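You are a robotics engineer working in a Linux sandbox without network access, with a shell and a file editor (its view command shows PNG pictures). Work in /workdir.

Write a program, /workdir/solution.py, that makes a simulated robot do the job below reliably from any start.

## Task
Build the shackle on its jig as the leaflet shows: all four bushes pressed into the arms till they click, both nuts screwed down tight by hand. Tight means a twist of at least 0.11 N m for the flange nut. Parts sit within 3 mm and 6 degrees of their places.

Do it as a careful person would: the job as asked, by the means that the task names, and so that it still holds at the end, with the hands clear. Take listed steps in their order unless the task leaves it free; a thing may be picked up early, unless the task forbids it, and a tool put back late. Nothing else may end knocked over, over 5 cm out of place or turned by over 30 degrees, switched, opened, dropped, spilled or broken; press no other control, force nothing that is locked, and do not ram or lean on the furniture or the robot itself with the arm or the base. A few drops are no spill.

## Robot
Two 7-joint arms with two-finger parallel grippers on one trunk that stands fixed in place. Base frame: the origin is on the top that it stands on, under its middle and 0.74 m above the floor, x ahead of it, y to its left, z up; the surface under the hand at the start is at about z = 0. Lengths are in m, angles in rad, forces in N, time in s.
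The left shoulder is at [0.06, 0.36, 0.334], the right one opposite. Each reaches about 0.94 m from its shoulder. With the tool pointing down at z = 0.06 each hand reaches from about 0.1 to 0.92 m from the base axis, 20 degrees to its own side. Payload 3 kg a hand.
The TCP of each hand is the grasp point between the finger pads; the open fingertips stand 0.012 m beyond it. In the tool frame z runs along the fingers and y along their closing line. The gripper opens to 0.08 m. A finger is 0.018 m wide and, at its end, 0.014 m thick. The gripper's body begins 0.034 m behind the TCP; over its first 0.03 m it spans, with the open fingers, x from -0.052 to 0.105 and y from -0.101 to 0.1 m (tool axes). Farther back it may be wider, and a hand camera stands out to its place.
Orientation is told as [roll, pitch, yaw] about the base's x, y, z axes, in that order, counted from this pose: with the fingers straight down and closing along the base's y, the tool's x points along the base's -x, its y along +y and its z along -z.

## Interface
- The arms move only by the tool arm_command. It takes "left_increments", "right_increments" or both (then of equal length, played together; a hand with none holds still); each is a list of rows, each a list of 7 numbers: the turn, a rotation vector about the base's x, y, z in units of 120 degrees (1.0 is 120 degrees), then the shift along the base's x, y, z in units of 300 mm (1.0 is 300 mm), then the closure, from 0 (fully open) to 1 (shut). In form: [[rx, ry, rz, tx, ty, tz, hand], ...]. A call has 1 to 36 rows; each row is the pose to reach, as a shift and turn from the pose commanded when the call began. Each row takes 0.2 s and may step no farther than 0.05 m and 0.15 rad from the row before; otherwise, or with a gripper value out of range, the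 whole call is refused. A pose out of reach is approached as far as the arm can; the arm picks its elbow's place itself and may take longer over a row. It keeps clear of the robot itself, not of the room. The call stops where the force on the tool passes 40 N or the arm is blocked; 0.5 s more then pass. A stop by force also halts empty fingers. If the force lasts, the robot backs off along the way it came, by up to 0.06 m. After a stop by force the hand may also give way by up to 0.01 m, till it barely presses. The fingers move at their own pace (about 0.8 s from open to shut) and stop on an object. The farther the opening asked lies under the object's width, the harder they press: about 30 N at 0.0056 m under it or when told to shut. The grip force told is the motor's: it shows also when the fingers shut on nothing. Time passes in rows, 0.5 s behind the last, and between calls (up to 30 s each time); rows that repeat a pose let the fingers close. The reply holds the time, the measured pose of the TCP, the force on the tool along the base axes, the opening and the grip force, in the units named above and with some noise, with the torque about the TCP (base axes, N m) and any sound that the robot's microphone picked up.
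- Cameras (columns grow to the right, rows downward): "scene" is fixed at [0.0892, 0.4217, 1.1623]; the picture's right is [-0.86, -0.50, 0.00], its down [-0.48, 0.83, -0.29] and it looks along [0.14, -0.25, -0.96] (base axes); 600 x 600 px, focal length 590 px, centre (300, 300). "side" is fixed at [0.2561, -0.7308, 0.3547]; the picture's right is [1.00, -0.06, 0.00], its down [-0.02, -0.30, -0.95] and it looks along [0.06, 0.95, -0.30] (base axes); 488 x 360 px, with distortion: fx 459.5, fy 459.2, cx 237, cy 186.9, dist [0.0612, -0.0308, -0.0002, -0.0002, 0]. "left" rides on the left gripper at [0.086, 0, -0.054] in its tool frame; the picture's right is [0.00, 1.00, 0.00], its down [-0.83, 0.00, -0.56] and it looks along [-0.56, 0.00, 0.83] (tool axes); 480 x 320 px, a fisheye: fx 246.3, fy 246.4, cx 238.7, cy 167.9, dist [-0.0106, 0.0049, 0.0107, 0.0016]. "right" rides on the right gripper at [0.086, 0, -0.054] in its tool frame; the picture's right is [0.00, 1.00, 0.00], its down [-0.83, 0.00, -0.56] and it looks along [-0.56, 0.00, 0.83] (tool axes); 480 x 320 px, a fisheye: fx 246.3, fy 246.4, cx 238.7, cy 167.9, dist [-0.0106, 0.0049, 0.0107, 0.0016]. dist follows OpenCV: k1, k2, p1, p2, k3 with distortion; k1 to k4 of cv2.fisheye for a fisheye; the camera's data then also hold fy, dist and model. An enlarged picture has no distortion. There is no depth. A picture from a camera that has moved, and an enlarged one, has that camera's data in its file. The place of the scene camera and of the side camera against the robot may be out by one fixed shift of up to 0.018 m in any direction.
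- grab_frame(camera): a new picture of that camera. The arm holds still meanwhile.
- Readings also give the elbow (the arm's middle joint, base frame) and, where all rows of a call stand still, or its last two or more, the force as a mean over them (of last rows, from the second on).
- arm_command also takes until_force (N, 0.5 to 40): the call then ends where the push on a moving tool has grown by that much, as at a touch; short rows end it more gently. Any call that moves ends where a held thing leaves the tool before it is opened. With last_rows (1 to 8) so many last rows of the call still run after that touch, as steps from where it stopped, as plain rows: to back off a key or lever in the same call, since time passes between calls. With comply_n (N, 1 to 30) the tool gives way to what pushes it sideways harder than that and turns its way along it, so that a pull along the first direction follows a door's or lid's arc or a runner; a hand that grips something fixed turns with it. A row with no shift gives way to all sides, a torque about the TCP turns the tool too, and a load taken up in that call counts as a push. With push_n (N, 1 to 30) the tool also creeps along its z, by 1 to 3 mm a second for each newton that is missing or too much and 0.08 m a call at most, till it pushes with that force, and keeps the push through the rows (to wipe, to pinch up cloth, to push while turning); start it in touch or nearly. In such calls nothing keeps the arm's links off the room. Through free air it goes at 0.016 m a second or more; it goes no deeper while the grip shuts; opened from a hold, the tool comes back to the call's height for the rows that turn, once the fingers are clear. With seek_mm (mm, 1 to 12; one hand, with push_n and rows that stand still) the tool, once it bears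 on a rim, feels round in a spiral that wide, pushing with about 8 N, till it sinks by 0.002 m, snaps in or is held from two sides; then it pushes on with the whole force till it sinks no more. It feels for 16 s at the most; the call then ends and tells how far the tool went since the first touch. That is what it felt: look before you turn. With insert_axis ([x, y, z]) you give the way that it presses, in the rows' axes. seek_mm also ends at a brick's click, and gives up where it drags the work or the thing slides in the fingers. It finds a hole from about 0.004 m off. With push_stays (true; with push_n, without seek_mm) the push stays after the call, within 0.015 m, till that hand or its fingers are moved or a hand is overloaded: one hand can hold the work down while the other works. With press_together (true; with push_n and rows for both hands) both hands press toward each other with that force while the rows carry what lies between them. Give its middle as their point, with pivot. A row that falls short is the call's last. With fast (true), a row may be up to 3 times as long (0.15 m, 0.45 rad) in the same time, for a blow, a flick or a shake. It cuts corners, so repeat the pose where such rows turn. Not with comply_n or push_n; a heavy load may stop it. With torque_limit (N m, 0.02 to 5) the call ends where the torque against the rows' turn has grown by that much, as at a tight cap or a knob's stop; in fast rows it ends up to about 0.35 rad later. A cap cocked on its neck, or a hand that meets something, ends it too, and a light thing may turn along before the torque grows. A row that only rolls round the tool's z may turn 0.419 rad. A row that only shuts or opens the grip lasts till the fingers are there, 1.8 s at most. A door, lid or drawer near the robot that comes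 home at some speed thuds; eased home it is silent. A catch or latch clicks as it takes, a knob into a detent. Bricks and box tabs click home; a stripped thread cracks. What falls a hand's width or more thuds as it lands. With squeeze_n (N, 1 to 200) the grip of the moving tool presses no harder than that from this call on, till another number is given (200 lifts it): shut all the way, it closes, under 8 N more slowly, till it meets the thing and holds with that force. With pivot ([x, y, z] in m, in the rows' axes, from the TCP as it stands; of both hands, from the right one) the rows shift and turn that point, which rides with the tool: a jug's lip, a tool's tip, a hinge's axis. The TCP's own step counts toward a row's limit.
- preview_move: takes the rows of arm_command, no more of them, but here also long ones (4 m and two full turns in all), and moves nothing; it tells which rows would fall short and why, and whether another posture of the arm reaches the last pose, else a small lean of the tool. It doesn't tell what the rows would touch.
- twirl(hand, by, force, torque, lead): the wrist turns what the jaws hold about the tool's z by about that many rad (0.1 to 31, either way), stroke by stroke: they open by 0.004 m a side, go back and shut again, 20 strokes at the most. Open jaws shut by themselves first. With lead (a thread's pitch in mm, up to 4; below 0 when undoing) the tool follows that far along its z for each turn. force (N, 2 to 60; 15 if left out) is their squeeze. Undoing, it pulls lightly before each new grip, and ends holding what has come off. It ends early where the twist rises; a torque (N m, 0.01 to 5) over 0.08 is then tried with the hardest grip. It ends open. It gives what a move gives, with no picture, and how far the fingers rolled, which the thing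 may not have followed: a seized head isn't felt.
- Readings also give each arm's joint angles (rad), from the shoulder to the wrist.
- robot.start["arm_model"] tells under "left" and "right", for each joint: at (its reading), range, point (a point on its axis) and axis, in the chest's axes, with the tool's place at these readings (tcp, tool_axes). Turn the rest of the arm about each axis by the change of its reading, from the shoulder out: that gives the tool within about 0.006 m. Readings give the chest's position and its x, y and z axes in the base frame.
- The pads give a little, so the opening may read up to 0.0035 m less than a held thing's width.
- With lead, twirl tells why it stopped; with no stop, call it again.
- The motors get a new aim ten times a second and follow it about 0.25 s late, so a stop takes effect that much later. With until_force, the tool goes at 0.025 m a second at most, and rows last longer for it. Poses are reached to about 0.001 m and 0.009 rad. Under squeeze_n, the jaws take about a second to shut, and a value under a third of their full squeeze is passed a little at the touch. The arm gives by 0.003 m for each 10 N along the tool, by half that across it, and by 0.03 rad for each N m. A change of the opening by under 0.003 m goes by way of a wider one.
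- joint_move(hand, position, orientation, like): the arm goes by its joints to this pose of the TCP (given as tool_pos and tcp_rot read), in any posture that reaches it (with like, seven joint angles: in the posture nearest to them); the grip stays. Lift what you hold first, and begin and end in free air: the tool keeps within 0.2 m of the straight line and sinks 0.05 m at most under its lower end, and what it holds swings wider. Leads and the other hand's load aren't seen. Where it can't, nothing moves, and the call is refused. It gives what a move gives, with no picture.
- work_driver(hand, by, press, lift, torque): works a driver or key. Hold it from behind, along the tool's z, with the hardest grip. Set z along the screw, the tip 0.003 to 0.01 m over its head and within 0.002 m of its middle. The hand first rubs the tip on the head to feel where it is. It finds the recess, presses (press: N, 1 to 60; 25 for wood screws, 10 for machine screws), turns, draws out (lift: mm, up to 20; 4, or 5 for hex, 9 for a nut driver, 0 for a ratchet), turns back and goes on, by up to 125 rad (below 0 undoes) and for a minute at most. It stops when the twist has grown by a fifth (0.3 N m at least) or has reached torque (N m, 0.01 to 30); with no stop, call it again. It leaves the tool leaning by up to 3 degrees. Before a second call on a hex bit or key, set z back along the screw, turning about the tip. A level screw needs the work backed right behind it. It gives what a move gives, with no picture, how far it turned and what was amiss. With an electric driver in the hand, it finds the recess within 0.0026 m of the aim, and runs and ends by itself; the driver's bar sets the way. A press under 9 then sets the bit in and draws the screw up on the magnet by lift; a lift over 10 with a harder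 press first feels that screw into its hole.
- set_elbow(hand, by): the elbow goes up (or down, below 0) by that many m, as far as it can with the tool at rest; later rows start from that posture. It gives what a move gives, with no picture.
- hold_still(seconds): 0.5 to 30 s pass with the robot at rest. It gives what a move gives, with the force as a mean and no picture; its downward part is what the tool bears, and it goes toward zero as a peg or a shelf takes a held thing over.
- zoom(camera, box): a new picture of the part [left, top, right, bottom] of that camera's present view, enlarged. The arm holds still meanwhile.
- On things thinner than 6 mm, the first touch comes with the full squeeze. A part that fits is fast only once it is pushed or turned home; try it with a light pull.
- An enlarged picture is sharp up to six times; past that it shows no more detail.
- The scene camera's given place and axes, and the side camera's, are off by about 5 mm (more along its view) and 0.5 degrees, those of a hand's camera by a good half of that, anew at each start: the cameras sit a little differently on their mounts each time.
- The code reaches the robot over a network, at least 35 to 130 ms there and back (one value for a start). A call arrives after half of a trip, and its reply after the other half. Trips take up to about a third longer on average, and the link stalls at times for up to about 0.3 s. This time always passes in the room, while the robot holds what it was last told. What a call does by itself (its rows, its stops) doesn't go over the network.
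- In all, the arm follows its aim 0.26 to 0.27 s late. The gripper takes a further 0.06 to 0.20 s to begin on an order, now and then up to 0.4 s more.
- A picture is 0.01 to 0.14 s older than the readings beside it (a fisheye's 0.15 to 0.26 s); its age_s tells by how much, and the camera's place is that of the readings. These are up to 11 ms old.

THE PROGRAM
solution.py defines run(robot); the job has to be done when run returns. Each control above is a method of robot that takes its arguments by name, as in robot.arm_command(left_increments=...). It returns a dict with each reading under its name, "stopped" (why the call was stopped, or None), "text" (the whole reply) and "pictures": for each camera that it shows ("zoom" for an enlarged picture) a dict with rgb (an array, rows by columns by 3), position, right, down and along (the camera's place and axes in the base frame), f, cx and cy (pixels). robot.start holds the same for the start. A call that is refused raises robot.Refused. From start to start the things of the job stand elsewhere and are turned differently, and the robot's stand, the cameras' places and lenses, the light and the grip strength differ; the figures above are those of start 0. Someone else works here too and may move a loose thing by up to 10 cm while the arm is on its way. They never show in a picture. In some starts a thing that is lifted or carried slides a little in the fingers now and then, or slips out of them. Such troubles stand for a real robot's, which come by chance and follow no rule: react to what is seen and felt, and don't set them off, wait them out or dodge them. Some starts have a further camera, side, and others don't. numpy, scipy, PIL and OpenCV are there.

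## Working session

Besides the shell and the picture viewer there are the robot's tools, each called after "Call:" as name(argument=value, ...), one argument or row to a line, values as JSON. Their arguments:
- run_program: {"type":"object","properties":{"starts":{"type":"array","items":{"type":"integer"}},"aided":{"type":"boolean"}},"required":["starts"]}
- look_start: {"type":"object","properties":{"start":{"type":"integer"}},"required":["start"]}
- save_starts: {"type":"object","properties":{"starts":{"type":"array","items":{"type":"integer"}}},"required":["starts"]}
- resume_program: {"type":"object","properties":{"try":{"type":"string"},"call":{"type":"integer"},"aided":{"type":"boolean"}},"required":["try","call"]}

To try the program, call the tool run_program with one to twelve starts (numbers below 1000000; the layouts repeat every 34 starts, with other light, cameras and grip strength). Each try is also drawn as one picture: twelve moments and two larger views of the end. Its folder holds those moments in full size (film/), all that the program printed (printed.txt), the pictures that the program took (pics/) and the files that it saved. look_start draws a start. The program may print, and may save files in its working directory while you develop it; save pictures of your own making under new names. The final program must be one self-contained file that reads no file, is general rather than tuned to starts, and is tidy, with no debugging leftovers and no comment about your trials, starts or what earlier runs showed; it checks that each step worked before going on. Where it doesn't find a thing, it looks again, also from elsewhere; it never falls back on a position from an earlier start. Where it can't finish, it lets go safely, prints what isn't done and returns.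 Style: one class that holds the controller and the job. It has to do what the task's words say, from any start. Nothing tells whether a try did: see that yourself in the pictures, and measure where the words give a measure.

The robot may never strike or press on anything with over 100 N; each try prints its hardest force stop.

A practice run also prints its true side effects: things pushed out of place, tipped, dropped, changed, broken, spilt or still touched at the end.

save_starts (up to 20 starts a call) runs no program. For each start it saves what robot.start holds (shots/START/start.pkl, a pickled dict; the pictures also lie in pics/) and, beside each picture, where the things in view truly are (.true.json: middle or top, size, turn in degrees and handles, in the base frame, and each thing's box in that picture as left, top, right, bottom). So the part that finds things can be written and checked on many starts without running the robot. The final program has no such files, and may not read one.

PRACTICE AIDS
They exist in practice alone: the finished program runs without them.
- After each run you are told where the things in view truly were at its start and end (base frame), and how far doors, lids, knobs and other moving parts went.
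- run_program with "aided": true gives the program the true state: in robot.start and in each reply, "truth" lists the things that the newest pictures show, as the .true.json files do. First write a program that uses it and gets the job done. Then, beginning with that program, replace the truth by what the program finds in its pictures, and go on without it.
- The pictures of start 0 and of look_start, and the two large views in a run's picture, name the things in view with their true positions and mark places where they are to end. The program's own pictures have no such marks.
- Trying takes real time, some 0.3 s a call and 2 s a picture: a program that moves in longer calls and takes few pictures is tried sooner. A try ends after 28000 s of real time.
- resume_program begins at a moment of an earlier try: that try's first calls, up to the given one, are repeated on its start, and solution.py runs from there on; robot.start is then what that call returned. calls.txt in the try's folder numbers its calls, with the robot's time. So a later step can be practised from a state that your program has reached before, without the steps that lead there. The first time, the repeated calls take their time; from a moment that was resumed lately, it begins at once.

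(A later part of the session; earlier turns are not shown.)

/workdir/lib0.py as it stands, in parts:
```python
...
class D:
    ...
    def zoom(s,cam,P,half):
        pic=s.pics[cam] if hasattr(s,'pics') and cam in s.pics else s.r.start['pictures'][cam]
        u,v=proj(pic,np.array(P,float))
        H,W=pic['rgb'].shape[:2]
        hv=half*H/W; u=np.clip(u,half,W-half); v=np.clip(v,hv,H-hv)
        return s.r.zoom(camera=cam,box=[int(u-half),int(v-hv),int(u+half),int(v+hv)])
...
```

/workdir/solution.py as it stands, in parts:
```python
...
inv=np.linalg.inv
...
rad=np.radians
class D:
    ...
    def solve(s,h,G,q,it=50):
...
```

```bash
mkdir -p /workdir/src && cd /workdir/src && cat > a_geo.py <<'EOF'
"""Builds the shackle on its jig, with the hand cameras and the sense of force.

Lengths are in mm, angles in rad. A pose is a 4 x 4 matrix, in the base frame unless told otherwise.
"""
from itertools import product
from types import SimpleNamespace as Record

import cv2
import numpy as np
from numpy import pi, radians
from numpy.linalg import inv, norm
from scipy.spatial.transform import Rotation


# ---------------------------------------------------------------- poses

def frame(axes=np.eye(3), origin=(0, 0, 0)):
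    pose = np.eye(4)
    pose[:3, :3], pose[:3, 3] = axes, origin
    return pose


def shift(x=0, y=0, z=0):
    return frame(origin=(x, y, z))


def turn(axis, angle):
    i, j = {'x': (1, 2), 'y': (2, 0), 'z': (0, 1)}[axis]
    pose = np.eye(4)
    pose[i, i] = pose[j, j] = np.cos(angle)
    pose[j, i], pose[i, j] = np.sin(angle), -np.sin(angle)
    return pose


def nudge(step):
    """The pose of a shift and a rotation vector."""
    return frame(Rotation.from_rotvec(step[3:]).as_matrix(), step[:3])


def difference(start, end):
    """The shift and the rotation vector from one pose to another, along the base's axes."""
    return end[:3, 3] - start[:3, 3], Rotation.from_matrix(end[:3, :3] @ start[:3, :3].T).as_rotvec()


def carry(pose, points):
    return np.asarray(points) @ pose[:3, :3].T + pose[:3, 3]


def lean(pose):
    """The angle between a pose's z and straight up."""
    return np.arccos(np.clip(pose[2, 2], -1, 1))


# ---------------------------------------------------------------- shapes

def tube(radius, low, high, x=0, y=0, hole=False):
    return Record(sides=0, x=x, y=y, a=radius, b=radius, low=low, high=high, hole=hole)


def hexagon(flats, low, high, x=0, hole=False):
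    return Record(sides=6, x=x, y=0, a=flats / 2, b=flats / 2, low=low, high=high, hole=hole)


def block(half_x, half_y, low, high, x=0, y=0):
    return Record(sides=4, x=x, y=y, a=half_x, b=half_y, low=low, high=high, hole=False)


def distance(solids, points):
    """How far each point lies outside the solids at least; below zero inside them."""
    x, y, z = points[..., 0], points[..., 1], points[..., 2]
    result = np.full(x.shape, 1e3, x.dtype)
    for solid in solids:
        u, v = np.abs(x - solid.x), np.abs(y - solid.y)
        if solid.sides == 4:
            across = np.maximum(u - solid.a, v - solid.b)
        elif solid.sides == 6:
            across = np.maximum(u, 0.5 * u + 0.866 * v) - solid.a
        else:
            across = np.sqrt(u * u + v * v) - solid.a
        if solid.hole:
            result = np.maximum(result, -np.maximum(across, np.maximum(solid.low - z, z - solid.high - 1) - 1))
        else:
            result = np.minimum(result, np.maximum(across, np.maximum(solid.low - z, z - solid.high)))
    return result


def line(start, end, step):
    """Points along a line, each with the line's direction."""
    start, way = np.array(start, float), np.subtract(end, start)
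    count = max(1, round(norm(way) / step))
    return np.c_[start + np.outer((np.arange(count) + 0.5) / count, way), np.tile(way / norm(way), (count, 1))]


def corners(solid):
    if solid.sides == 4:
        return np.array([(1, 1), (-1, 1), (-1, -1), (1, -1)]) * (solid.a, solid.b) + (solid.x, solid.y)
    angles = pi / 6 + pi / 3 * np.arange(solid.sides)
    return np.c_[np.cos(angles), np.sin(angles)] * solid.a / 0.866 + (solid.x, solid.y)


def rim(solid, z, step):
    """Points round a solid at one height, each with the rim's direction."""
    if solid.sides:
        ends = corners(solid)
        return np.vstack([line((*ends[i - 1], z), (*ends[i], z), step) for i in range(solid.sides)])
    angles = np.linspace(0, 2 * pi, max(8, round(2 * pi * solid.a / step)), endpoint=False)
    cos, sin = np.cos(angles), np.sin(angles)
    return np.c_[solid.x + solid.a * cos, solid.y + solid.a * sin, z + 0 * cos, -sin, cos, 0 * cos]


def skin(solids, step):
    """Points all over the surface of the solids."""
    points = []
    for solid in (each for each in solids if not each.hole):
        for z in np.linspace(solid.low, solid.high, 2 + int((solid.high - solid.low) / step)):
            points += [rim(solid, z, step)[:, :3], [(*corner, z) for corner in corners(solid)] or np.zeros((0, 3))]
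        xs, ys = (np.linspace(-half, half, 3 + 2 * int(half / step / 2))[1:-1] for half in (solid.a, solid.b))
        faces = np.array(list(product(xs + solid.x, ys + solid.y, (solid.low, solid.high))))
        points.append(faces[distance([solid], faces) < 0.1])
    points = np.vstack(points)
    return points[distance(solids, points) > -0.5]


def shape(solids, step, marks=()):
    """A thing's model: its solids (holes last), the edges that pictures show, and points on its surface."""
    edges = [rim(mark, mark.high, step) for mark in marks]
    for solid in solids:
        edges += [rim(solid, z, step) for z in (solid.low, solid.high)]
        edges += [line((*corner, solid.low), (*corner, solid.high), step) for corner in corners(solid)]
    edges = np.vstack(edges)
    return Record(solids=solids, step=step, edges=edges[distance(solids, edges[:, :3]) > -0.3],
                  skin=skin(solids, 3 * step))


HALF_SPAN = 55.6
ENDS = (-HALF_SPAN, HALF_SPAN)
PLATE = 12
SOCKET_TOP = 19.85
BOLT_LENGTH = 91.6
CRADLE = [block(20, 5, PLATE, 20, 70, y) for y in (-28, 28)]
SHAPES = {
    'bolt': shape([hexagon(19.3, 0, 8.4), tube(13.6, 8.4, 10.6), tube(6, 10.6, 88), tube(5, 88, BOLT_LENGTH)], 1.2),
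    'bush': shape([tube(10, 0, 12.6), tube(15.1, 12.6, 19.6), tube(6.5, 0, 19.6, hole=True)], 1.2),
    'nut': shape([tube(13.1, 0, 2.6), hexagon(19, 2.6, 13), tube(6.5, 0, 13, hole=True)], 1.2),
    'arm': shape([block(45, 10.9, 0.5, 13.7)] + [tube(17, 0, 14.2, x) for x in ENDS]
                 + [tube(10.5, 0, 14.2, x, hole=True) for x in ENDS], 1.8),
    'spacer': shape([block(45, 4.2, 5, 17)] + [tube(12.6, 0, 22, x) for x in ENDS]
                    + [tube(7.3, 0, 22, x, hole=True) for x in ENDS], 1.8),
    'jig': shape([block(100, 49.6, 0, PLATE)] + [tube(18.1, PLATE, SOCKET_TOP, x) for x in ENDS]
                 + [hexagon(20.35, PLATE + 1, SOCKET_TOP, x, hole=True) for x in ENDS], 2.2,
                 [tube(2.66, 0, 14.7, x, y) for x, y in product((-90.95, 90.95), (-40.45, 40.45))]),
    'board': shape([block(112, 112, 0, PLATE)] + CRADLE, 3),
    'leaflet': shape([block(212, 150, -6, 0, y=150)], 5),
}
ROBOT_SKIN = skin([tube(75, 0, 340, 60, y) for y in (-360, 360)]
                  + [block(85, 100, 0, 25, 30, y) for y in (-360, 360)]
                  + [tube(60, 0, 36), tube(35, 36, 85), block(60, 32, 85, 115, 22)], 12)

DOWN = turn('y', pi)
MOUNT = shift(86, 0, -54) @ turn('y', -0.597) @ turn('z', pi / 2)
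PAD_HALF, PAD_END = 9, 12.5
HAND_BODY = [block(21, 103, -50, -34), block(26, 103, -75, -50), block(32, 103, -114, -75),
             block(11, 16, -82, -46, -41), block(18, 14, -83, -49, 89.5), block(14, 14, -100, -79, 42),
             block(10, 14, -90, -70, 65), tube(46, -165, -112), block(25, 50, -162, -112, 0, 49),
             tube(60, -267, -165)]


def fingers(width):
    """The solids of the fingers at an opening, in the tool's frame."""
    layers = ((PAD_HALF, 7.5, -7, PAD_END), (10.5, 11, -22, -7), (10.5, 14, -34, -22))
    return [block(half, thick, low, high, 0, side * (width / 2 + thick))
            for side in (-1, 1) for half, thick, low, high in layers]


def tool(point, yaw=0, pitch=0):
    """A tool pose; a pitch over zero puts the camera on the upper side."""
    return shift(*point) @ turn('z', yaw) @ turn('y', pitch) @ DOWN


def viewpoint(point, yaw, pitch, reach):
    """The tool pose whose camera has a point in the middle of its picture, that far away."""
    pose = tool((0, 0, 0), yaw, pitch)
    return shift(*(point - carry(pose @ MOUNT, (0, 0, reach)))) @ pose


EOF
cat > c_motion.py <<'EOF'
SIDES = {'left': 1, 'right': -1}
OTHER = {'left': 'right', 'right': 'left'}
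OPEN = 80


class ShackleBuilder:
    """Controls the robot and does the job. A step that fails raises RuntimeError."""

    def __init__(self, robot):
        self.robot = robot
        self.now = robot.start
        self.heard = ''
        self.lens = {hand: robot.start['pictures'][hand] for hand in SIDES}
        self.links = {hand: {key: np.array(value) for key, value in robot.start['arm_model'][hand].items()}
                      for hand in SIDES}
        self.chest = 1000 * np.array(robot.start['chest position'])
        self.mount = {hand: MOUNT for hand in SIDES}
        self.opening = {hand: OPEN for hand in SIDES}
        self.held = {hand: None for hand in SIDES}
        self.things = []
        self.jig = {}

    # ------------------------------------------------------------ readings

    def call(self, control, **arguments):
        try:
            self.now = getattr(self.robot, control)(**arguments)
        except self.robot.Refused as refusal:
            raise RuntimeError(f'{control} was refused: {refusal}') from refusal
        self.heard += self.now['text']

    def pose(self, hand):
        axes = Rotation.from_euler('xyz', self.now[hand + '_tcp_rot']).as_matrix()
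        return frame(axes, 1000 * np.array(self.now[hand + '_tool_pos'])) @ DOWN

    def joints(self, hand):
        return np.array(self.now[hand + '_joint angles'])

    def width(self, hand):
        return 1000 * self.now[hand + '_gripper_width']

    def force(self, hand):
        return np.array(self.now[hand + '_ft_force'])

    # ------------------------------------------------------------ kinematics and clearance

    def chain(self, hand, angles):
        """For rows of joint angles: a point on each joint's axis, these axes, and the tool's pose."""
        links, count = self.links[hand], len(angles)
        axes, origin = np.tile(np.eye(3), (count, 1, 1)), np.tile(self.chest, (count, 1))
        points, spindles = np.zeros((2, count, 7, 3))
        for i, (point, axis) in enumerate(zip(1000 * links['point'], links['axis'])):
            points[:, i], spindles[:, i] = axes @ point + origin, axes @ axis
            axes = axes @ Rotation.from_rotvec(np.outer(angles[:, i] - links['at'][i], axis)).as_matrix()
            origin = points[:, i] - axes @ point
        poses = np.tile(np.eye(4), (count, 1, 1))
        poses[:, :3, :3], poses[:, :3, 3] = axes @ links['tool_axes'].T, axes @ (1000 * links['tcp']) + origin
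        return points, spindles, poses

    def postures(self, hand, goals, angles=None, rounds=36):
        """Joint angles for tool poses, with the elbow up, and how strained each is (inf if out of reach)."""
        goals, links = np.array(goals), self.links[hand]
        low, high = (links['range'] + (0.08, -0.08)).T
        if angles is None:
            wrists = goals[:, :3, 3] - 200 * goals[:, :3, 2] - 1000 * links['point'][0]
            angles = np.tile([0, 0.1, 0, 2.2, 0, 0.7, 0], (len(goals), 1))
            angles[:, 0] = np.arctan2(wrists[:, 1], wrists[:, 0]) * links['axis'][0][2]
            _, spindles, poses = self.chain(hand, angles)
            rest = poses[:, :3, :3].transpose(0, 2, 1) @ goals[:, :3, :3]
            roll = np.arctan2(rest[:, 1, 0] - rest[:, 0, 1], rest[:, 0, 0] + rest[:, 1, 1])
            roll *= np.sign(spindles[0, 6] @ poses[0, :3, 2])
            middle = (low[6] + high[6]) / 2
            angles[:, 6] = (roll - middle + pi) % (2 * pi) - pi + middle
        for count in range(rounds):
            points, spindles, poses = self.chain(hand, angles)
            twist = Rotation.from_matrix(goals[:, :3, :3] @ poses[:, :3, :3].transpose(0, 2, 1)).as_rotvec()
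            error = np.c_[goals[:, :3, 3] - poses[:, :3, 3], 200 * twist][..., None]
            effect = np.concatenate([np.cross(spindles, poses[:, None, :3, 3] - points), 200 * spindles], 2)
            pull = (-0.2 * angles * (0, 0, 1, 0, 0.1, 0, 0) * (count < rounds - 10))[..., None]
            for _ in range(2):
                jacobian = effect.transpose(0, 2, 1)
                step = pull + effect @ np.linalg.solve(jacobian @ effect + 200 * np.eye(6), error - jacobian @ pull)
                step = step[..., 0]
                effect = effect * ~((angles >= high) & (step > 0) | (angles <= low) & (step < 0))[..., None]
            angles = np.clip(angles + step / np.maximum(1, np.abs(step).max(1, keepdims=True) / 0.4), low, high)
        margin = np.minimum(angles - low, high - angles)
        strain = (np.maximum(0, 1 - margin / (0.3, 0.2, 0.3, 0.2, 0.3, 0.3, 0.4)) ** 2).sum(1)
        strain += np.abs(angles[:, 2]) + 0.2 * np.abs(angles[:, 4]) + 3 * np.maximum(0, 0.9 - angles[:, 3])
        return angles, np.where(norm(error, axis=(1, 2)) < 0.5, strain, np.inf)

    def obstacles(self, without=()):
        """Points on everything that stands on the table."""
        return np.vstack([ROBOT_SKIN] + [carry(thing.pose, SHAPES[thing.kind].skin) for thing in self.things
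                                         if not any(thing is each for each in (*without, *self.held.values()))])

    @staticmethod
    def hand_gap(pose, opening, points):
        """The room between a hand at a pose and the table or the points."""
        solids = HAND_BODY + fingers(opening)
        up, gap = pose[2, :3], np.inf
        for solid in solids:
            across = solid.a * abs(up[0]) + solid.b * abs(up[1]) if solid.sides else solid.a * norm(up[:2])
            along = min(up[2] * solid.low, up[2] * solid.high)
            gap = min(gap, pose[2, 3] + up[0] * solid.x + up[1] * solid.y + along - across)
        local = carry(inv(pose), points)
        local = local[(np.abs(local - (25, 0, -125)) < (115, 130, 170)).all(1)]
        return min(gap, distance(solids, local).min(initial=25))

    def arm_gap(self, hand, angles, points):
        """The room between the wrist and forearm at rows of joint angles and the table or the points."""
        joints = self.chain(hand, np.atleast_2d(angles))[0]
        balls = np.vstack([joints[:, 4] + part * (joints[:, 3] - joints[:, 4]) for part in (0, 0.25, 0.5)])
        points = points[points[:, 2] > balls[:, 2].min() - 110]
        return min(balls[:, 2].min(), *(norm(points - ball, axis=1).min(initial=200) for ball in balls)) - 85

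    # ------------------------------------------------------------ moves

    def play(self, hand, steps, **options):
        """One call, from pairs of a shift and a rotation vector."""
        closure = 1 - self.opening[hand] / OPEN
        rows = [np.r_[spin / radians(120), way / 300, closure].tolist() for way, spin in steps]
        self.call('arm_command', **{hand + '_increments': rows}, **options)

    def glide(self, hand, path, pace=46, rest=0, **options):
        """Goes through poses in straight lines; tells whether nothing stopped the hand."""
        poses = [self.pose(hand)]
        for goal in path:
            start = poses[-1]
            way, spin = difference(start, goal)
            count = 1 + int(max(norm(way) / pace, norm(spin) / 0.135))
            for part in np.arange(1, count + 1) / count:
                poses.append(frame(Rotation.from_rotvec(part * spin).as_matrix() @ start[:3, :3],
                                   start[:3, 3] + part * way))
        poses = poses[1:] + [poses[-1]] * rest
        start = self.pose(hand)
        while poses:
            steps = []
            while poses and len(steps) < 36 and (not steps or norm(steps[-1][1]) < 2.8):
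                last = poses.pop(0)
                steps.append(difference(start, last))
            self.play(hand, steps, **options)
            if self.now['stopped'] or any('out of reach' in key for key in self.now):
                return False
            start = last
        return True

    def settle(self, hand, goal, within=0.3):
        """Trims the hand's pose till it reads as the goal."""
        for _ in range(4):
            way, spin = difference(self.pose(hand), goal)
            if norm(way) < within and norm(spin) < within / 80:
                return
            self.glide(hand, [goal], pace=15, rest=1)
        if norm(difference(self.pose(hand), goal)[0]) > 1 + 2 * within:
            raise RuntimeError(f'the {hand} hand does not get to its place')

    def set_opening(self, hand, opening, **options):
        self.opening[hand] = opening
        self.play(hand, [np.zeros((2, 3))] * 2, **options)

    def route(self, hand, goal):
        """Poses up from where the hand is, across by the joints, and down to the goal, clear of all things."""
        points, start, held = self.obstacles(), self.pose(hand), self.held[hand]
        angles, strain = self.postures(hand, [goal])
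        if np.isinf(strain[0]):
            raise RuntimeError(f'the {hand} hand cannot reach there')
        load = carry(inv(held.grasp), SHAPES[held.kind].skin[::5]) if held else np.zeros((1, 3))
        for height in range(150, 460, 50):
            ends = [shift(z=max(0, height - pose[2, 3])) @ pose for pose in (start, goal)]
            first, last = self.postures(hand, ends, np.array([self.joints(hand), angles[0]]), 12)[0]
            sweep = np.linspace(first, last, 2 + int(np.abs(last - first).max() / 0.12))
            path = self.chain(hand, sweep)[2]
            path[:, 2, 3] = np.maximum(path[:, 2, 3], height)
            path[0], path[-1] = ends
            if self.arm_gap(hand, sweep[1:-1:2] if len(sweep) > 2 else sweep, points) > 0 and all(
                    self.hand_gap(pose, OPEN, points) > 20 and carry(pose, load)[:, 2].min() > 120
                    for pose in path[1:-1]):
                return [path[0], *path[2:-1:2], path[-1], goal]
        raise RuntimeError(f'the {hand} hand finds no free way')

    def travel(self, hand, goal, within=0.5):
        """Takes a hand to a pose in free air, with the other one out of its way."""
        other = OTHER[hand]
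        if not self.held[other] and SIDES[other] * self.pose(other)[1, 3] < min(560, 520 - SIDES[hand] * goal[1, 3]):
            self.park(other)
        self.cross(hand, goal)
        self.settle(hand, goal, within)

    def cross(self, hand, goal):
        for _ in range(2):
            if self.glide(hand, self.route(hand, goal), rest=1):
                return
        raise RuntimeError(f'the {hand} hand was held up on its way')

    def park(self, hand):
        self.cross(hand, tool((260, 660 * SIDES[hand], 380), 0.6 * SIDES[hand]))

EOF
cat > d_look.py <<'EOF'
    # ------------------------------------------------------------ pictures

    def look(self, hand, point, radius):
        """An enlarged picture of what lies that near to a point, from where the hand is."""
        lens, pose = self.lens[hand], self.pose(hand)
        x, y, z = carry(inv(pose @ self.mount[hand]), point)
        aside = np.hypot(x, y) + 1e-9
        scale = lens['f'] * np.arctan2(aside, z) / aside
        half = np.clip(1.08 * lens['f'] * np.arctan2(radius, norm((x, y, z))), 30, 158)
        u, v = np.clip((lens['cx'] + scale * x, lens['cy'] + scale * y), half, (480 - half, 320 - half))
        reply = self.robot.zoom(camera=hand, box=[int(u - half), int(v - half), int(u + half), int(v + half)])
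        shot = reply['pictures']['zoom']
        return Record(rgb=shot['rgb'], f=shot['f'], centre=np.array((shot['cx'], shot['cy'])) - 0.5,
                      hand=hand, tool=pose, width=self.width(hand), camera=pose @ self.mount[hand])

EOF
cat > z_probe.py <<'EOF'

import pickle, time
def run(robot):
    b=ShackleBuilder(robot); pics=[]
    for h in SIDES: b.glide(h,[shift(z=max(0,380-b.pose(h)[2,3]))@b.pose(h)])
    b.park('right')
    for h,s in SIDES.items():
        for y in ((450,270,90) if s>0 else (90,270,450)):
            P=np.array((300,s*y,0.))
            b.travel(h,viewpoint(P,0,0.597,420),1.5)
            pics.append(b.look(h,P,300))
    pickle.dump([vars(p) for p in pics],open('log.pkl','wb'))
    print(b.now['time'],time.process_time(),pics[0].f)
EOF
cd .. && cat src/a_geo.py src/c_motion.py src/d_look.py src/z_probe.py > solution.py && python3 - <<'EOF'
import pickle,time
from solution import *
class R: pass
r=R(); r.start=pickle.load(open('shots/8/start.pkl','rb'))
b=ShackleBuilder(r)
print({k:(len(v.edges),len(v.skin)) for k,v in SHAPES.items()},len(ROBOT_SKIN))
t=time.time()
G=[tool((300,100,20),y,p) for y in np.arange(24)*pi/12 for p in radians([-45,-20,0,20,45,60])]
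q,s=b.postures('left',G); print(time.time()-t); print(np.round(s.reshape(24,6).T,1))
t=time.time(); p=b.route('right',viewpoint(np.array((300,-90,0)),0,.597,420)); print(time.time()-t,len(p),np.array(p)[:,:3,3].round())
print(b.pose('left').round(2))
EOF
```

```text
{'bolt': (406, 432), 'bush': (330, 231), 'nut': (368, 178), 'arm': (584, 382), 'spacer': (468, 364), 'jig': (960, 630), 'board': (768, 718), 'leaflet': (584, 530)} 3555
0.42012810707092285
[[1.9 1.1 1.3 2.  2.1 0.4 0.3 0.1 0.  0.  0.  0.1 0.1 0.2 0.2 0.3 0.3 0.4
  0.5 0.5 inf inf inf inf]
 [1.4 1.1 1.2 1.8 1.8 1.9 0.5 0.2 0.1 0.  0.1 0.1 0.1 0.2 0.3 0.3 0.4 0.4
  0.4 1.9 inf inf inf 1.8]
 [0.1 0.1 0.1 0.1 0.5 1.1 1.2 1.1 0.3 0.1 0.1 0.1 0.1 0.1 0.1 0.1 0.1 0.1
  0.1 0.1 0.1 0.1 0.1 0.1]
 [0.1 0.2 0.3 0.3 0.4 0.4 0.4 inf inf inf inf 1.8 0.4 0.4 0.3 0.3 0.2 0.2
  0.1 0.1 0.  0.  0.1 0.1]
 [0.1 0.2 0.2 0.3 0.3 0.4 0.5 inf inf inf inf 0.5 0.4 0.4 0.3 0.3 0.2 0.2
  0.1 0.1 0.  0.  0.  0.1]
 [0.1 0.2 0.2 0.3 0.3 0.4 0.4 0.6 inf inf 1.2 0.5 0.4 0.4 0.3 0.3 0.2 0.2
  0.1 0.1 0.  0.  0.  0.1]]
0.1408395767211914 6 [[625.  75. 249.]
 [555.  28. 280.]
 [474. -21. 304.]
 [386. -68. 321.]
 [341. -90. 327.]
 [341. -90. 327.]]
[[ -1.    0.    0.  464.9]
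 [  0.    1.    0.  484.8]
 [ -0.    0.   -1.  301.6]
 [  0.    0.    0.    1. ]]
```

Call:
run_program(
  starts=[0,1,3,6,7,8,11,16,22,25,27,30],
  aided=true,
)

```text
start 0: the program ran to its end; ended at 32 s after 17 calls; force stops 0; side effects: none; picture: runs/010_start0/film.png
truly, at the start (base frame, m): shackle arm middle [0.402, 0.456, 0.027], turned -92.0 degrees; shackle arm middle [0.284, -0.064, 0.027], turned -92.0 degrees; shackle bolt middle [0.255, 0.61, 0.046], turned -13.0 degrees; shackle bolt middle [0.317, 0.356, 0.058], turned 56.0 degrees; twin spacer middle [0.242, 0.066, 0.011], turned 178.0 degrees; flanged bush middle [0.187, 0.478, 0.01], turned 59.0 degrees; flanged bush middle [0.287, 0.409, 0.022], turned -175.0 degrees; flanged bush middle [0.126, -0.169, 0.022], turned -158.0 degrees; flanged bush middle [0.265, -0.234, 0.01], turned 128.0 degrees; flange nut middle [0.289, 0.195, 0.019], turned -30.0 degrees; flange nut middle [0.092, 0.008, 0.014], turned 139.0 degrees; leaflet middle [0.646, 0.277, 0.133], turned -92.0 degrees; spacer kit board middle [0.212, -0.062, 0.01], turned -92.0 degrees
truly, at the end (base frame, m): shackle arm middle [0.402, 0.456, 0.027], turned -92.0 degrees; shackle arm middle [0.284, -0.064, 0.027], turned -92.0 degrees; shackle bolt middle [0.255, 0.61, 0.046], turned -13.0 degrees; shackle bolt middle [0.317, 0.356, 0.058], turned 56.0 degrees; twin spacer middle [0.242, 0.066, 0.011], turned 178.0 degrees; flanged bush middle [0.187, 0.478, 0.01], turned 59.0 degrees; flanged bush middle [0.287, 0.409, 0.022], turned -175.0 degrees; flanged bush middle [0.126, -0.169, 0.022], turned -158.0 degrees; flanged bush middle [0.265, -0.234, 0.01], turned 128.0 degrees; flange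 nut middle [0.289, 0.195, 0.019], turned -30.0 degrees; flange nut middle [0.092, 0.008, 0.014], turned 139.0 degrees; bolt kit board middle [0.33, 0.458, 0.01], turned -92.0 degrees
32.1 1.950314223 261.9

start 1: the program ran to its end; ended at 35 s after 23 calls; force stops 0; side effects: none; picture: runs/010_start1/film.png
truly, at the start (base frame, m): shackle arm middle [0.359, 0.311, 0.027], turned -87.0 degrees; shackle arm middle [0.361, -0.224, 0.027], turned -69.0 degrees; shackle bolt middle [0.372, 0.15, 0.046], turned -71.0 degrees; shackle bolt middle [0.381, 0.026, 0.046], turned 106.0 degrees; twin spacer middle [0.225, -0.013, 0.022], turned 135.0 degrees; flanged bush middle [0.138, 0.452, 0.01], turned 97.0 degrees; flanged bush middle [0.265, 0.319, 0.022], turned -128.0 degrees; flanged bush middle [0.252, -0.208, 0.022], turned -153.0 degrees; flanged bush middle [0.263, -0.366, 0.022], turned 67.0 degrees; flange nut middle [0.156, 0.254, 0.007], turned 125.0 degrees; flange nut middle [0.355, -0.072, 0.007], turned -178.0 degrees; leaflet middle [0.553, 0.148, 0.133], turned -93.0 degrees; bolt kit board middle [0.287, 0.306, 0.01], turned -87.0 degrees; spacer kit board middle [0.294, -0.251, 0.01], turned -69.0 degrees
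truly, at the end (base frame, m): shackle arm middle [0.359, 0.311, 0.027], turned -87.0 degrees; shackle arm middle [0.361, -0.224, 0.027], turned -69.0 degrees; shackle bolt middle [0.372, 0.15, 0.046], turned -71.0 degrees; shackle bolt middle [0.381, 0.026, 0.046], turned 106.0 degrees; twin spacer middle [0.225, -0.013, 0.022], turned 135.0 degrees; flanged bush middle [0.138, 0.452, 0.01], turned 97.0 degrees; flanged bush middle [0.265, 0.319, 0.022], turned -128.0 degrees; flanged bush middle [0.252, -0.208, 0.022], turned -153.0 degrees; flanged bush middle [0.263, -0.366, 0.022], turned 67.0 degrees; flange nut middle [0.156, 0.254, 0.007], turned 125.0 degrees; flange nut middle [0.355, -0.072, 0.007], turned -178.0 degrees; spacer kit board middle [0.294, -0.251, 0.01], turned -69.0 degrees
35.0 1.996223954 261.9

start 3: the program ran to its end; ended at 37 s after 23 calls; force stops 0; side effects: none; picture: runs/010_start3/film.png
truly, at the start (base frame, m): shackle arm middle [0.407, 0.2, 0.027], turned -94.0 degrees; shackle arm middle [0.428, -0.404, 0.027], turned -100.0 degrees; shackle bolt middle [0.359, 0.088, 0.058], turned 62.0 degrees; shackle bolt middle [0.206, -0.077, 0.046], turned 179.0 degrees; twin spacer middle [0.234, -0.221, 0.011], turned -24.0 degrees; flanged bush middle [0.296, 0.343, 0.012], turned -128.0 degrees; flanged bush middle [0.212, 0.272, 0.01], turned -17.0 degrees; flanged bush middle [0.345, -0.423, 0.022], turned 173.0 degrees; flanged bush middle [0.341, -0.477, 0.022], turned -2.0 degrees; flange nut middle [0.144, 0.141, 0.007], turned 55.0 degrees; flange nut middle [0.396, -0.319, 0.019], turned -106.0 degrees; leaflet middle [0.602, 0.001, 0.133], turned -82.0 degrees; bolt kit board middle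 [0.335, 0.204, 0.01], turned -94.0 degrees; spacer kit board middle [0.357, -0.391, 0.01], turned -100.0 degrees
truly, at the end (base frame, m): shackle arm middle [0.407, 0.2, 0.027], turned -94.0 degrees; shackle arm middle [0.428, -0.404, 0.027], turned -100.0 degrees; shackle bolt middle [0.359, 0.088, 0.058], turned 62.0 degrees; shackle bolt middle [0.206, -0.077, 0.046], turned 179.0 degrees; twin spacer middle [0.234, -0.221, 0.011], turned -24.0 degrees; flanged bush middle [0.296, 0.343, 0.012], turned -128.0 degrees; flanged bush middle [0.212, 0.272, 0.01], turned -17.0 degrees; flanged bush middle [0.345, -0.423, 0.022], turned 173.0 degrees; flanged bush middle [0.341, -0.477, 0.022], turned -2.0 degrees; flange nut middle [0.144, 0.141, 0.007], turned 55.0 degrees; flange nut middle [0.396, -0.319, 0.019], turned -106.0 degrees; spacer kit board middle [0.357, -0.391, 0.01], turned -100.0 degrees
36.4 2.020517933 261.9

start 6: the program ran to its end; ended at 32 s after 21 calls; force stops 0; side effects: none; picture: runs/010_start6/film.png
truly, at the start (base frame, m): shackle arm middle [0.444, 0.134, 0.027], turned -95.0 degrees; shackle arm middle [0.349, -0.371, 0.027], turned -73.0 degrees; shackle bolt middle [0.157, -0.076, 0.046], turned -118.0 degrees; shackle bolt middle [0.346, 0.318, 0.01], turned 149.0 degrees; twin spacer middle [0.389, -0.141, 0.018], turned -47.0 degrees; flanged bush middle [0.207, 0.311, 0.01], turned -93.0 degrees; flanged bush middle [0.2, 0.153, 0.01], turned 85.0 degrees; flanged bush middle [0.238, -0.425, 0.022], turned -7.0 degrees; flanged bush middle [0.23, -0.587, 0.01], turned 96.0 degrees; flange nut middle [0.116, 0.068, 0.007], turned 166.0 degrees; flange nut middle [0.251, -0.364,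 0.019], turned -120.0 degrees; leaflet middle [0.625, -0.125, 0.133], turned -88.0 degrees; spacer kit board middle [0.281, -0.392, 0.01], turned -73.0 degrees; bolt kit board middle [0.372, 0.141, 0.01], turned -95.0 degrees
truly, at the end (base frame, m): shackle arm middle [0.444, 0.134, 0.027], turned -95.0 degrees; shackle arm middle [0.349, -0.371, 0.027], turned -73.0 degrees; shackle bolt middle [0.157, -0.076, 0.046], turned -118.0 degrees; shackle bolt middle [0.346, 0.318, 0.01], turned 149.0 degrees; twin spacer middle [0.389, -0.141, 0.018], turned -47.0 degrees; flanged bush middle [0.207, 0.311, 0.01], turned -93.0 degrees; flanged bush middle [0.2, 0.153, 0.01], turned 85.0 degrees; flanged bush middle [0.238, -0.425, 0.022], turned -7.0 degrees; flanged bush middle [0.23, -0.587, 0.01], turned 96.0 degrees; flange nut middle [0.116, 0.068, 0.007], turned 166.0 degrees; flange nut middle [0.251, -0.364, 0.019], turned -120.0 degrees; spacer kit board middle [0.281, -0.392, 0.01], turned -73.0 degrees
32.4 1.894882892 261.9

start 7: the program ran to its end; ended at 33 s after 20 calls; force stops 0; side effects: none; picture: runs/010_start7/film.png
truly, at the start (base frame, m): shackle arm middle [0.435, 0.369, 0.027], turned -91.0 degrees; shackle arm middle [0.397, -0.16, 0.027], turned -90.0 degrees; shackle bolt middle [0.257, 0.22, 0.046], turned -97.0 degrees; shackle bolt middle [0.36, 0.544, 0.01], turned 3.0 degrees; twin spacer middle [0.461, -0.074, 0.011], turned 102.0 degrees; flanged bush middle [0.25, 0.523, 0.01], turned 156.0 degrees; flanged bush middle [0.291, 0.382, 0.022], turned -91.0 degrees; flanged bush middle [0.178, -0.17, 0.01], turned 114.0 degrees; flanged bush middle [0.22, -0.224, 0.022], turned -132.0 degrees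; flange nut middle [0.239, 0.358, 0.013], turned 151.0 degrees; flange nut middle [0.286, 0.011, 0.019], turned -79.0 degrees; leaflet middle [0.634, 0.08, 0.133], turned -91.0 degrees; bolt kit board middle [0.363, 0.37, 0.01], turned -91.0 degrees; spacer kit board middle [0.325, -0.16, 0.01], turned -90.0 degrees
truly, at the end (base frame, m): shackle arm middle [0.435, 0.369, 0.027], turned -91.0 degrees; shackle arm middle [0.397, -0.16, 0.027], turned -90.0 degrees; shackle bolt middle [0.257, 0.22, 0.046], turned -97.0 degrees; shackle bolt middle [0.36, 0.544, 0.01], turned 3.0 degrees; twin spacer middle [0.461, -0.074, 0.011], turned 102.0 degrees; flanged bush middle [0.25, 0.523, 0.01], turned 156.0 degrees; flanged bush middle [0.291, 0.382, 0.022], turned -91.0 degrees; flanged bush middle [0.178, -0.17, 0.01], turned 114.0 degrees; flanged bush middle [0.22, -0.224, 0.022], turned -132.0 degrees; flange nut middle [0.239, 0.358, 0.013], turned 151.0 degrees; flange nut middle [0.286, 0.011, 0.019], turned -79.0 degrees; spacer kit board middle [0.325, -0.16, 0.01], turned -90.0 degrees
32.9 2.159635649 261.9

start 8: the program ran to its end; ended at 33 s after 19 calls; force stops 0; side effects: none; picture: runs/010_start8/film.png
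truly, at the start (base frame, m): shackle arm middle [0.352, 0.507, 0.027], turned -80.0 degrees; shackle arm middle [0.442, -0.03, 0.027], turned -87.0 degrees; shackle bolt middle [0.192, 0.238, 0.046], turned -108.0 degrees; shackle bolt middle [0.156, 0.123, 0.046], turned -14.0 degrees; twin spacer middle [0.397, 0.172, 0.011], turned 87.0 degrees; flanged bush middle [0.202, 0.582, 0.022], turned -59.0 degrees; flanged bush middle [0.187, 0.504, 0.022], turned -89.0 degrees; flanged bush middle [0.171, -0.057, 0.01], turned -107.0 degrees; flanged bush middle [0.308, -0.146, 0.022], turned 60.0 degrees; flange nut middle [0.38, 0.317, 0.007], turned 49.0 degrees; flange nut middle [0.221, 0.036, 0.007], turned -19.0 degrees; leaflet middle [0.625, 0.235, 0.133], turned -87.0 degrees; bolt kit board middle [0.281, 0.494, 0.01], turned -80.0 degrees; spacer kit board middle [0.37, -0.033, 0.01], turned -87.0 degrees
truly, at the end (base frame, m): shackle arm middle [0.352, 0.507, 0.027], turned -80.0 degrees; shackle arm middle [0.442, -0.03, 0.027], turned -87.0 degrees; shackle bolt middle [0.192, 0.238, 0.046], turned -108.0 degrees; shackle bolt middle [0.156, 0.123, 0.046], turned -14.0 degrees; twin spacer middle [0.397, 0.172, 0.011], turned 87.0 degrees; flanged bush middle [0.202, 0.582, 0.022], turned -59.0 degrees; flanged bush middle [0.187, 0.504, 0.022], turned -89.0 degrees; flanged bush middle [0.171, -0.057, 0.01], turned -107.0 degrees; flanged bush middle [0.308, -0.146, 0.022], turned 60.0 degrees; flange nut middle [0.38, 0.317, 0.007], turned 49.0 degrees; flange nut middle [0.221, 0.036, 0.007], turned -19.0 degrees; bolt kit board middle [0.281, 0.494, 0.01], turned -80.0 degrees
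32.4 2.015301673 261.9

start 11: the program ran to its end; ended at 36 s after 22 calls; force stops 0; side effects: none; picture: runs/010_start11/film.png
truly, at the start (base frame, m): shackle arm middle [0.445, 0.357, 0.027], turned -89.0 degrees; shackle arm middle [0.366, -0.167, 0.027], turned -70.0 degrees; shackle bolt middle [0.185, 0.241, 0.046], turned 51.0 degrees; shackle bolt middle [0.379, 0.368, 0.058], turned 119.0 degrees; twin spacer middle [0.388, 0.116, 0.018], turned -146.0 degrees; flanged bush middle [0.318, 0.41, 0.022], turned 0.0 degrees; flanged bush middle [0.23, 0.381, 0.014], turned 92.0 degrees; flanged bush middle [0.255, -0.168, 0.022], turned -37.0 degrees; flanged bush middle [0.27, -0.258, 0.022], turned 109.0 degrees; flange nut middle [0.277, 0.312, 0.019], turned -116.0 degrees; flange nut middle [0.148, 0.13, 0.007], turned -26.0 degrees; leaflet middle [0.614, -0.016, 0.133], turned -93.0 degrees; bolt kit board middle [0.373, 0.356, 0.01], turned -89.0 degrees
truly, at the end (base frame, m): shackle arm middle [0.445, 0.357, 0.027], turned -89.0 degrees; shackle arm middle [0.366, -0.167, 0.027], turned -70.0 degrees; shackle bolt middle [0.185, 0.241, 0.046], turned 51.0 degrees; shackle bolt middle [0.379, 0.368, 0.058], turned 119.0 degrees; twin spacer middle [0.388, 0.116, 0.018], turned -146.0 degrees; flanged bush middle [0.318, 0.41, 0.022], turned 0.0 degrees; flanged bush middle [0.23, 0.381, 0.014], turned 92.0 degrees; flanged bush middle [0.255, -0.168, 0.022], turned -37.0 degrees; flanged bush middle [0.27, -0.258, 0.022], turned 109.0 degrees; flange nut middle [0.277, 0.312, 0.019], turned -116.0 degrees; flange nut middle [0.148, 0.13, 0.007], turned -26.0 degrees; spacer kit board middle [0.299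, -0.192, 0.01], turned -70.0 degrees
36.2 1.970162181 261.9

start 16: the program ran to its end; ended at 36 s after 24 calls; force stops 0; side effects: none; picture: runs/010_start16/film.png
truly, at the start (base frame, m): shackle arm middle [0.441, 0.062, 0.027], turned -84.0 degrees; shackle arm middle [0.429, -0.488, 0.027], turned -82.0 degrees; shackle bolt middle [0.309, 0.094, 0.058], turned -178.0 degrees; shackle bolt middle [0.165, 0.175, 0.046], turned -35.0 degrees; twin spacer middle [0.306, -0.504, 0.023], turned 159.0 degrees; flanged bush middle [0.316, 0.179, 0.01], turned -25.0 degrees; flanged bush middle [0.156, 0.07, 0.01], turned 43.0 degrees; flanged bush middle [0.169, -0.43, 0.01], turned -84.0 degrees; flanged bush middle [0.269, -0.605, 0.022], turned 12.0 degrees; flange nut middle [0.342, 0.02, 0.019], turned -72.0 degrees; flange nut middle [0.256, -0.388, 0.014], turned 65.0 degrees; leaflet middle [0.65, -0.168, 0.133], turned -91.0 degrees; spacer kit board middle [0.358, -0.498, 0.01], turned -82.0 degrees; bolt kit board middle [0.37, 0.055, 0.01], turned -84.0 degrees
truly, at the end (base frame, m): shackle arm middle [0.441, 0.062, 0.027], turned -84.0 degrees; shackle arm middle [0.429, -0.488, 0.027], turned -82.0 degrees; shackle bolt middle [0.309, 0.094, 0.058], turned -178.0 degrees; shackle bolt middle [0.165, 0.175, 0.046], turned -35.0 degrees; twin spacer middle [0.306, -0.504, 0.023], turned 159.0 degrees; flanged bush middle [0.316, 0.179, 0.01], turned -25.0 degrees; flanged bush middle [0.156, 0.07, 0.01], turned 43.0 degrees; flanged bush middle [0.169, -0.43, 0.01], turned -84.0 degrees; flanged bush middle [0.269, -0.605, 0.022], turned 12.0 degrees; flange nut middle [0.342, 0.02, 0.019], turned -72.0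 degrees; flange nut middle [0.256, -0.388, 0.014], turned 65.0 degrees; spacer kit board middle [0.358, -0.498, 0.01], turned -82.0 degrees
36.0 2.055366551 261.9

start 22: the program ran to its end; ended at 34 s after 20 calls; force stops 0; side effects: none; picture: runs/010_start22/film.png
truly, at the start (base frame, m): shackle arm middle [0.416, 0.09, 0.027], turned -84.0 degrees; shackle arm middle [0.418, -0.434, 0.027], turned -78.0 degrees; shackle bolt middle [0.48, -0.101, 0.046], turned 13.0 degrees; shackle bolt middle [0.402, -0.089, 0.046], turned -149.0 degrees; twin spacer middle [0.313, -0.514, 0.023], turned 23.0 degrees; flanged bush middle [0.164, 0.134, 0.01], turned -17.0 degrees; flanged bush middle [0.175, 0.073, 0.01], turned -93.0 degrees; flanged bush middle [0.171, -0.483, 0.01], turned -157.0 degrees; flanged bush middle [0.168, -0.584, 0.01], turned 110.0 degrees; flange nut middle [0.1, 0.001, 0.007], turned 15.0 degrees; flange nut middle [0.357, -0.382, 0.019], turned -172.0 degrees; spacer kit board middle [0.348, -0.449, 0.01], turned -78.0 degrees; bolt kit board middle [0.344, 0.083, 0.01], turned -84.0 degrees; leaflet middle [0.622, -0.332, 0.133], turned -87.0 degrees
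truly, at the end (base frame, m): shackle arm middle [0.416, 0.09, 0.027], turned -84.0 degrees; shackle arm middle [0.418, -0.434, 0.027], turned -78.0 degrees; shackle bolt middle [0.48, -0.101, 0.046], turned 13.0 degrees; shackle bolt middle [0.402, -0.089, 0.046], turned -149.0 degrees; twin spacer middle [0.313, -0.514, 0.023], turned 23.0 degrees; flanged bush middle [0.164, 0.134, 0.01], turned -17.0 degrees; flanged bush middle [0.175, 0.073, 0.01], turned -93.0 degrees; flanged bush middle [0.171, -0.483, 0.01], turned -157.0 degrees; flanged bush middle [0.168, -0.584, 0.01], turned 110.0 degrees; flange nut middle [0.1, 0.001, 0.007], turned 15.0 degrees; flange nut middle [0.357, -0.382, 0.019], turned -172.0 degrees; spacer kit board middle [0.348, -0.449, 0.01], turned -78.0 degrees; leaflet middle [0.622, -0.332, 0.133], turned -87.0 degrees
33.5 2.082466765 261.9

start 25: the program ran to its end; ended at 34 s after 21 calls; force stops 0; side effects: none; picture: runs/010_start25/film.png
truly, at the start (base frame, m): shackle arm middle [0.298, 0.148, 0.027], turned -86.0 degrees; shackle arm middle [0.395, -0.31, 0.027], turned -58.0 degrees; shackle bolt middle [0.393, -0.001, 0.046], turned 36.0 degrees; shackle bolt middle [0.465, 0.012, 0.046], turned -103.0 degrees; twin spacer middle [0.263, -0.105, 0.022], turned 23.0 degrees; flanged bush middle [0.209, 0.254, 0.022], turned 41.0 degrees; flanged bush middle [0.088, 0.16, 0.01], turned -150.0 degrees; flanged bush middle [0.332, -0.322, 0.022], turned 47.0 degrees; flanged bush middle [0.277, -0.457, 0.022], turned 37.0 degrees; flange nut middle [0.214, 0.033, 0.019], turned -17.0 degrees; flange nut middle [0.187, -0.261, 0.007], turned -137.0 degrees; leaflet middle [0.647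, -0.097, 0.133], turned -92.0 degrees; spacer kit board middle [0.334, -0.348, 0.01], turned -58.0 degrees
truly, at the end (base frame, m): shackle arm middle [0.298, 0.148, 0.027], turned -86.0 degrees; shackle arm middle [0.395, -0.31, 0.027], turned -58.0 degrees; shackle bolt middle [0.393, -0.001, 0.046], turned 36.0 degrees; shackle bolt middle [0.465, 0.012, 0.046], turned -103.0 degrees; twin spacer middle [0.263, -0.105, 0.022], turned 23.0 degrees; flanged bush middle [0.209, 0.254, 0.022], turned 41.0 degrees; flanged bush middle [0.088, 0.16, 0.01], turned -150.0 degrees; flanged bush middle [0.332, -0.322, 0.022], turned 47.0 degrees; flanged bush middle [0.277, -0.457, 0.022], turned 37.0 degrees; flange nut middle [0.214, 0.033, 0.019], turned -17.0 degrees; flange nut middle [0.187, -0.261, 0.007], turned -137.0 degrees; spacer kit board middle [0.334, -0.348, 0.01], turned -58.0 degrees
33.3 1.814986308 261.9

start 27: the program ran to its end; ended at 36 s after 22 calls; force stops 0; side effects: none; picture: runs/010_start27/film.png
truly, at the start (base frame, m): shackle arm middle [0.425, 0.135, 0.027], turned -88.0 degrees; shackle arm middle [0.404, -0.345, 0.027], turned -87.0 degrees; shackle bolt middle [0.228, 0.038, 0.046], turned 101.0 degrees; shackle bolt middle [0.174, -0.15, 0.046], turned 91.0 degrees; twin spacer middle [0.356, -0.499, 0.012], turned 170.0 degrees; flanged bush middle [0.266, 0.172, 0.022], turned -14.0 degrees; flanged bush middle [0.164, 0.125, 0.01], turned 81.0 degrees; flanged bush middle [0.174, -0.373, 0.01], turned -11.0 degrees; flanged bush middle [0.219, -0.526, 0.01], turned -20.0 degrees; flange nut middle [0.348, 0.035, 0.019], turned -137.0 degrees; flange nut middle [0.088, -0.166, 0.007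], turned -118.0 degrees; leaflet middle [0.647, -0.189, 0.133], turned -92.0 degrees; spacer kit board middle [0.332, -0.348, 0.01], turned -87.0 degrees
truly, at the end (base frame, m): shackle arm middle [0.425, 0.135, 0.027], turned -88.0 degrees; shackle arm middle [0.404, -0.345, 0.027], turned -87.0 degrees; shackle bolt middle [0.228, 0.038, 0.046], turned 101.0 degrees; shackle bolt middle [0.174, -0.15, 0.046], turned 91.0 degrees; twin spacer middle [0.356, -0.499, 0.012], turned 170.0 degrees; flanged bush middle [0.266, 0.172, 0.022], turned -14.0 degrees; flanged bush middle [0.164, 0.125, 0.01], turned 81.0 degrees; flanged bush middle [0.174, -0.373, 0.01], turned -11.0 degrees; flanged bush middle [0.219, -0.526, 0.01], turned -20.0 degrees; flange nut middle [0.348, 0.035, 0.019], turned -137.0 degrees; flange nut middle [0.088, -0.166, 0.007], turned -118.0 degrees; spacer kit board middle [0.332, -0.348, 0.01], turned -87.0 degrees
35.6 2.180324851 261.9

start 30: the program ran to its end; ended at 29 s after 17 calls; force stops 0; side effects: none; picture: runs/010_start30/film.png
truly, at the start (base frame, m): shackle arm middle [0.419, 0.258, 0.027], turned -83.0 degrees; shackle arm middle [0.43, -0.272, 0.027], turned -100.0 degrees; shackle bolt middle [0.237, 0.421, 0.01], turned 50.0 degrees; shackle bolt middle [0.186, 0.191, 0.046], turned 134.0 degrees; twin spacer middle [0.162, -0.027, 0.011], turned -84.0 degrees; flanged bush middle [0.245, 0.309, 0.022], turned 46.0 degrees; flanged bush middle [0.219, 0.254, 0.01], turned -64.0 degrees; flanged bush middle [0.342, -0.277, 0.022], turned -112.0 degrees; flanged bush middle [0.18, -0.297, 0.01], turned 174.0 degrees; flange nut middle [0.096, 0.021, 0.007], turned 78.0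 degrees; flange nut middle [0.39, -0.226, 0.019], turned 112.0 degrees; leaflet middle [0.628, -0.053, 0.133], turned -93.0 degrees; bolt kit board middle [0.348, 0.249, 0.01], turned -83.0 degrees; spacer kit board middle [0.359, -0.259, 0.01], turned -100.0 degrees
truly, at the end (base frame, m): shackle arm middle [0.419, 0.258, 0.027], turned -83.0 degrees; shackle arm middle [0.43, -0.272, 0.027], turned -100.0 degrees; shackle bolt middle [0.237, 0.421, 0.01], turned 50.0 degrees; shackle bolt middle [0.186, 0.191, 0.046], turned 134.0 degrees; twin spacer middle [0.162, -0.027, 0.011], turned -84.0 degrees; flanged bush middle [0.245, 0.309, 0.022], turned 46.0 degrees; flanged bush middle [0.219, 0.254, 0.01], turned -64.0 degrees; flanged bush middle [0.342, -0.277, 0.022], turned -112.0 degrees; flanged bush middle [0.18, -0.297, 0.01], turned 174.0 degrees; flange nut middle [0.096, 0.021, 0.007], turned 78.0 degrees; flange nut middle [0.39, -0.226, 0.019], turned 112.0 degrees; spacer kit board middle [0.359, -0.259, 0.01], turned -100.0 degrees
28.4 2.076053816 261.9
```

```bash
cd /workdir
python3 - <<'EOF'
import pickle,cv2,numpy as np
L=pickle.load(open('runs/010_start25/log.pkl','rb'))
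ims=[p['rgb'][:,:,::-1] for p in L]
cv2.imwrite('v/a.png',np.vstack([np.hstack(ims[:3]),np.hstack(ims[3:])]))
print(L[0]['centre'],L[0]['f'],L[0]['rgb'].shape)
EOF
```

```text
[240.8 251.7] 261.9 (480, 480, 3)
```

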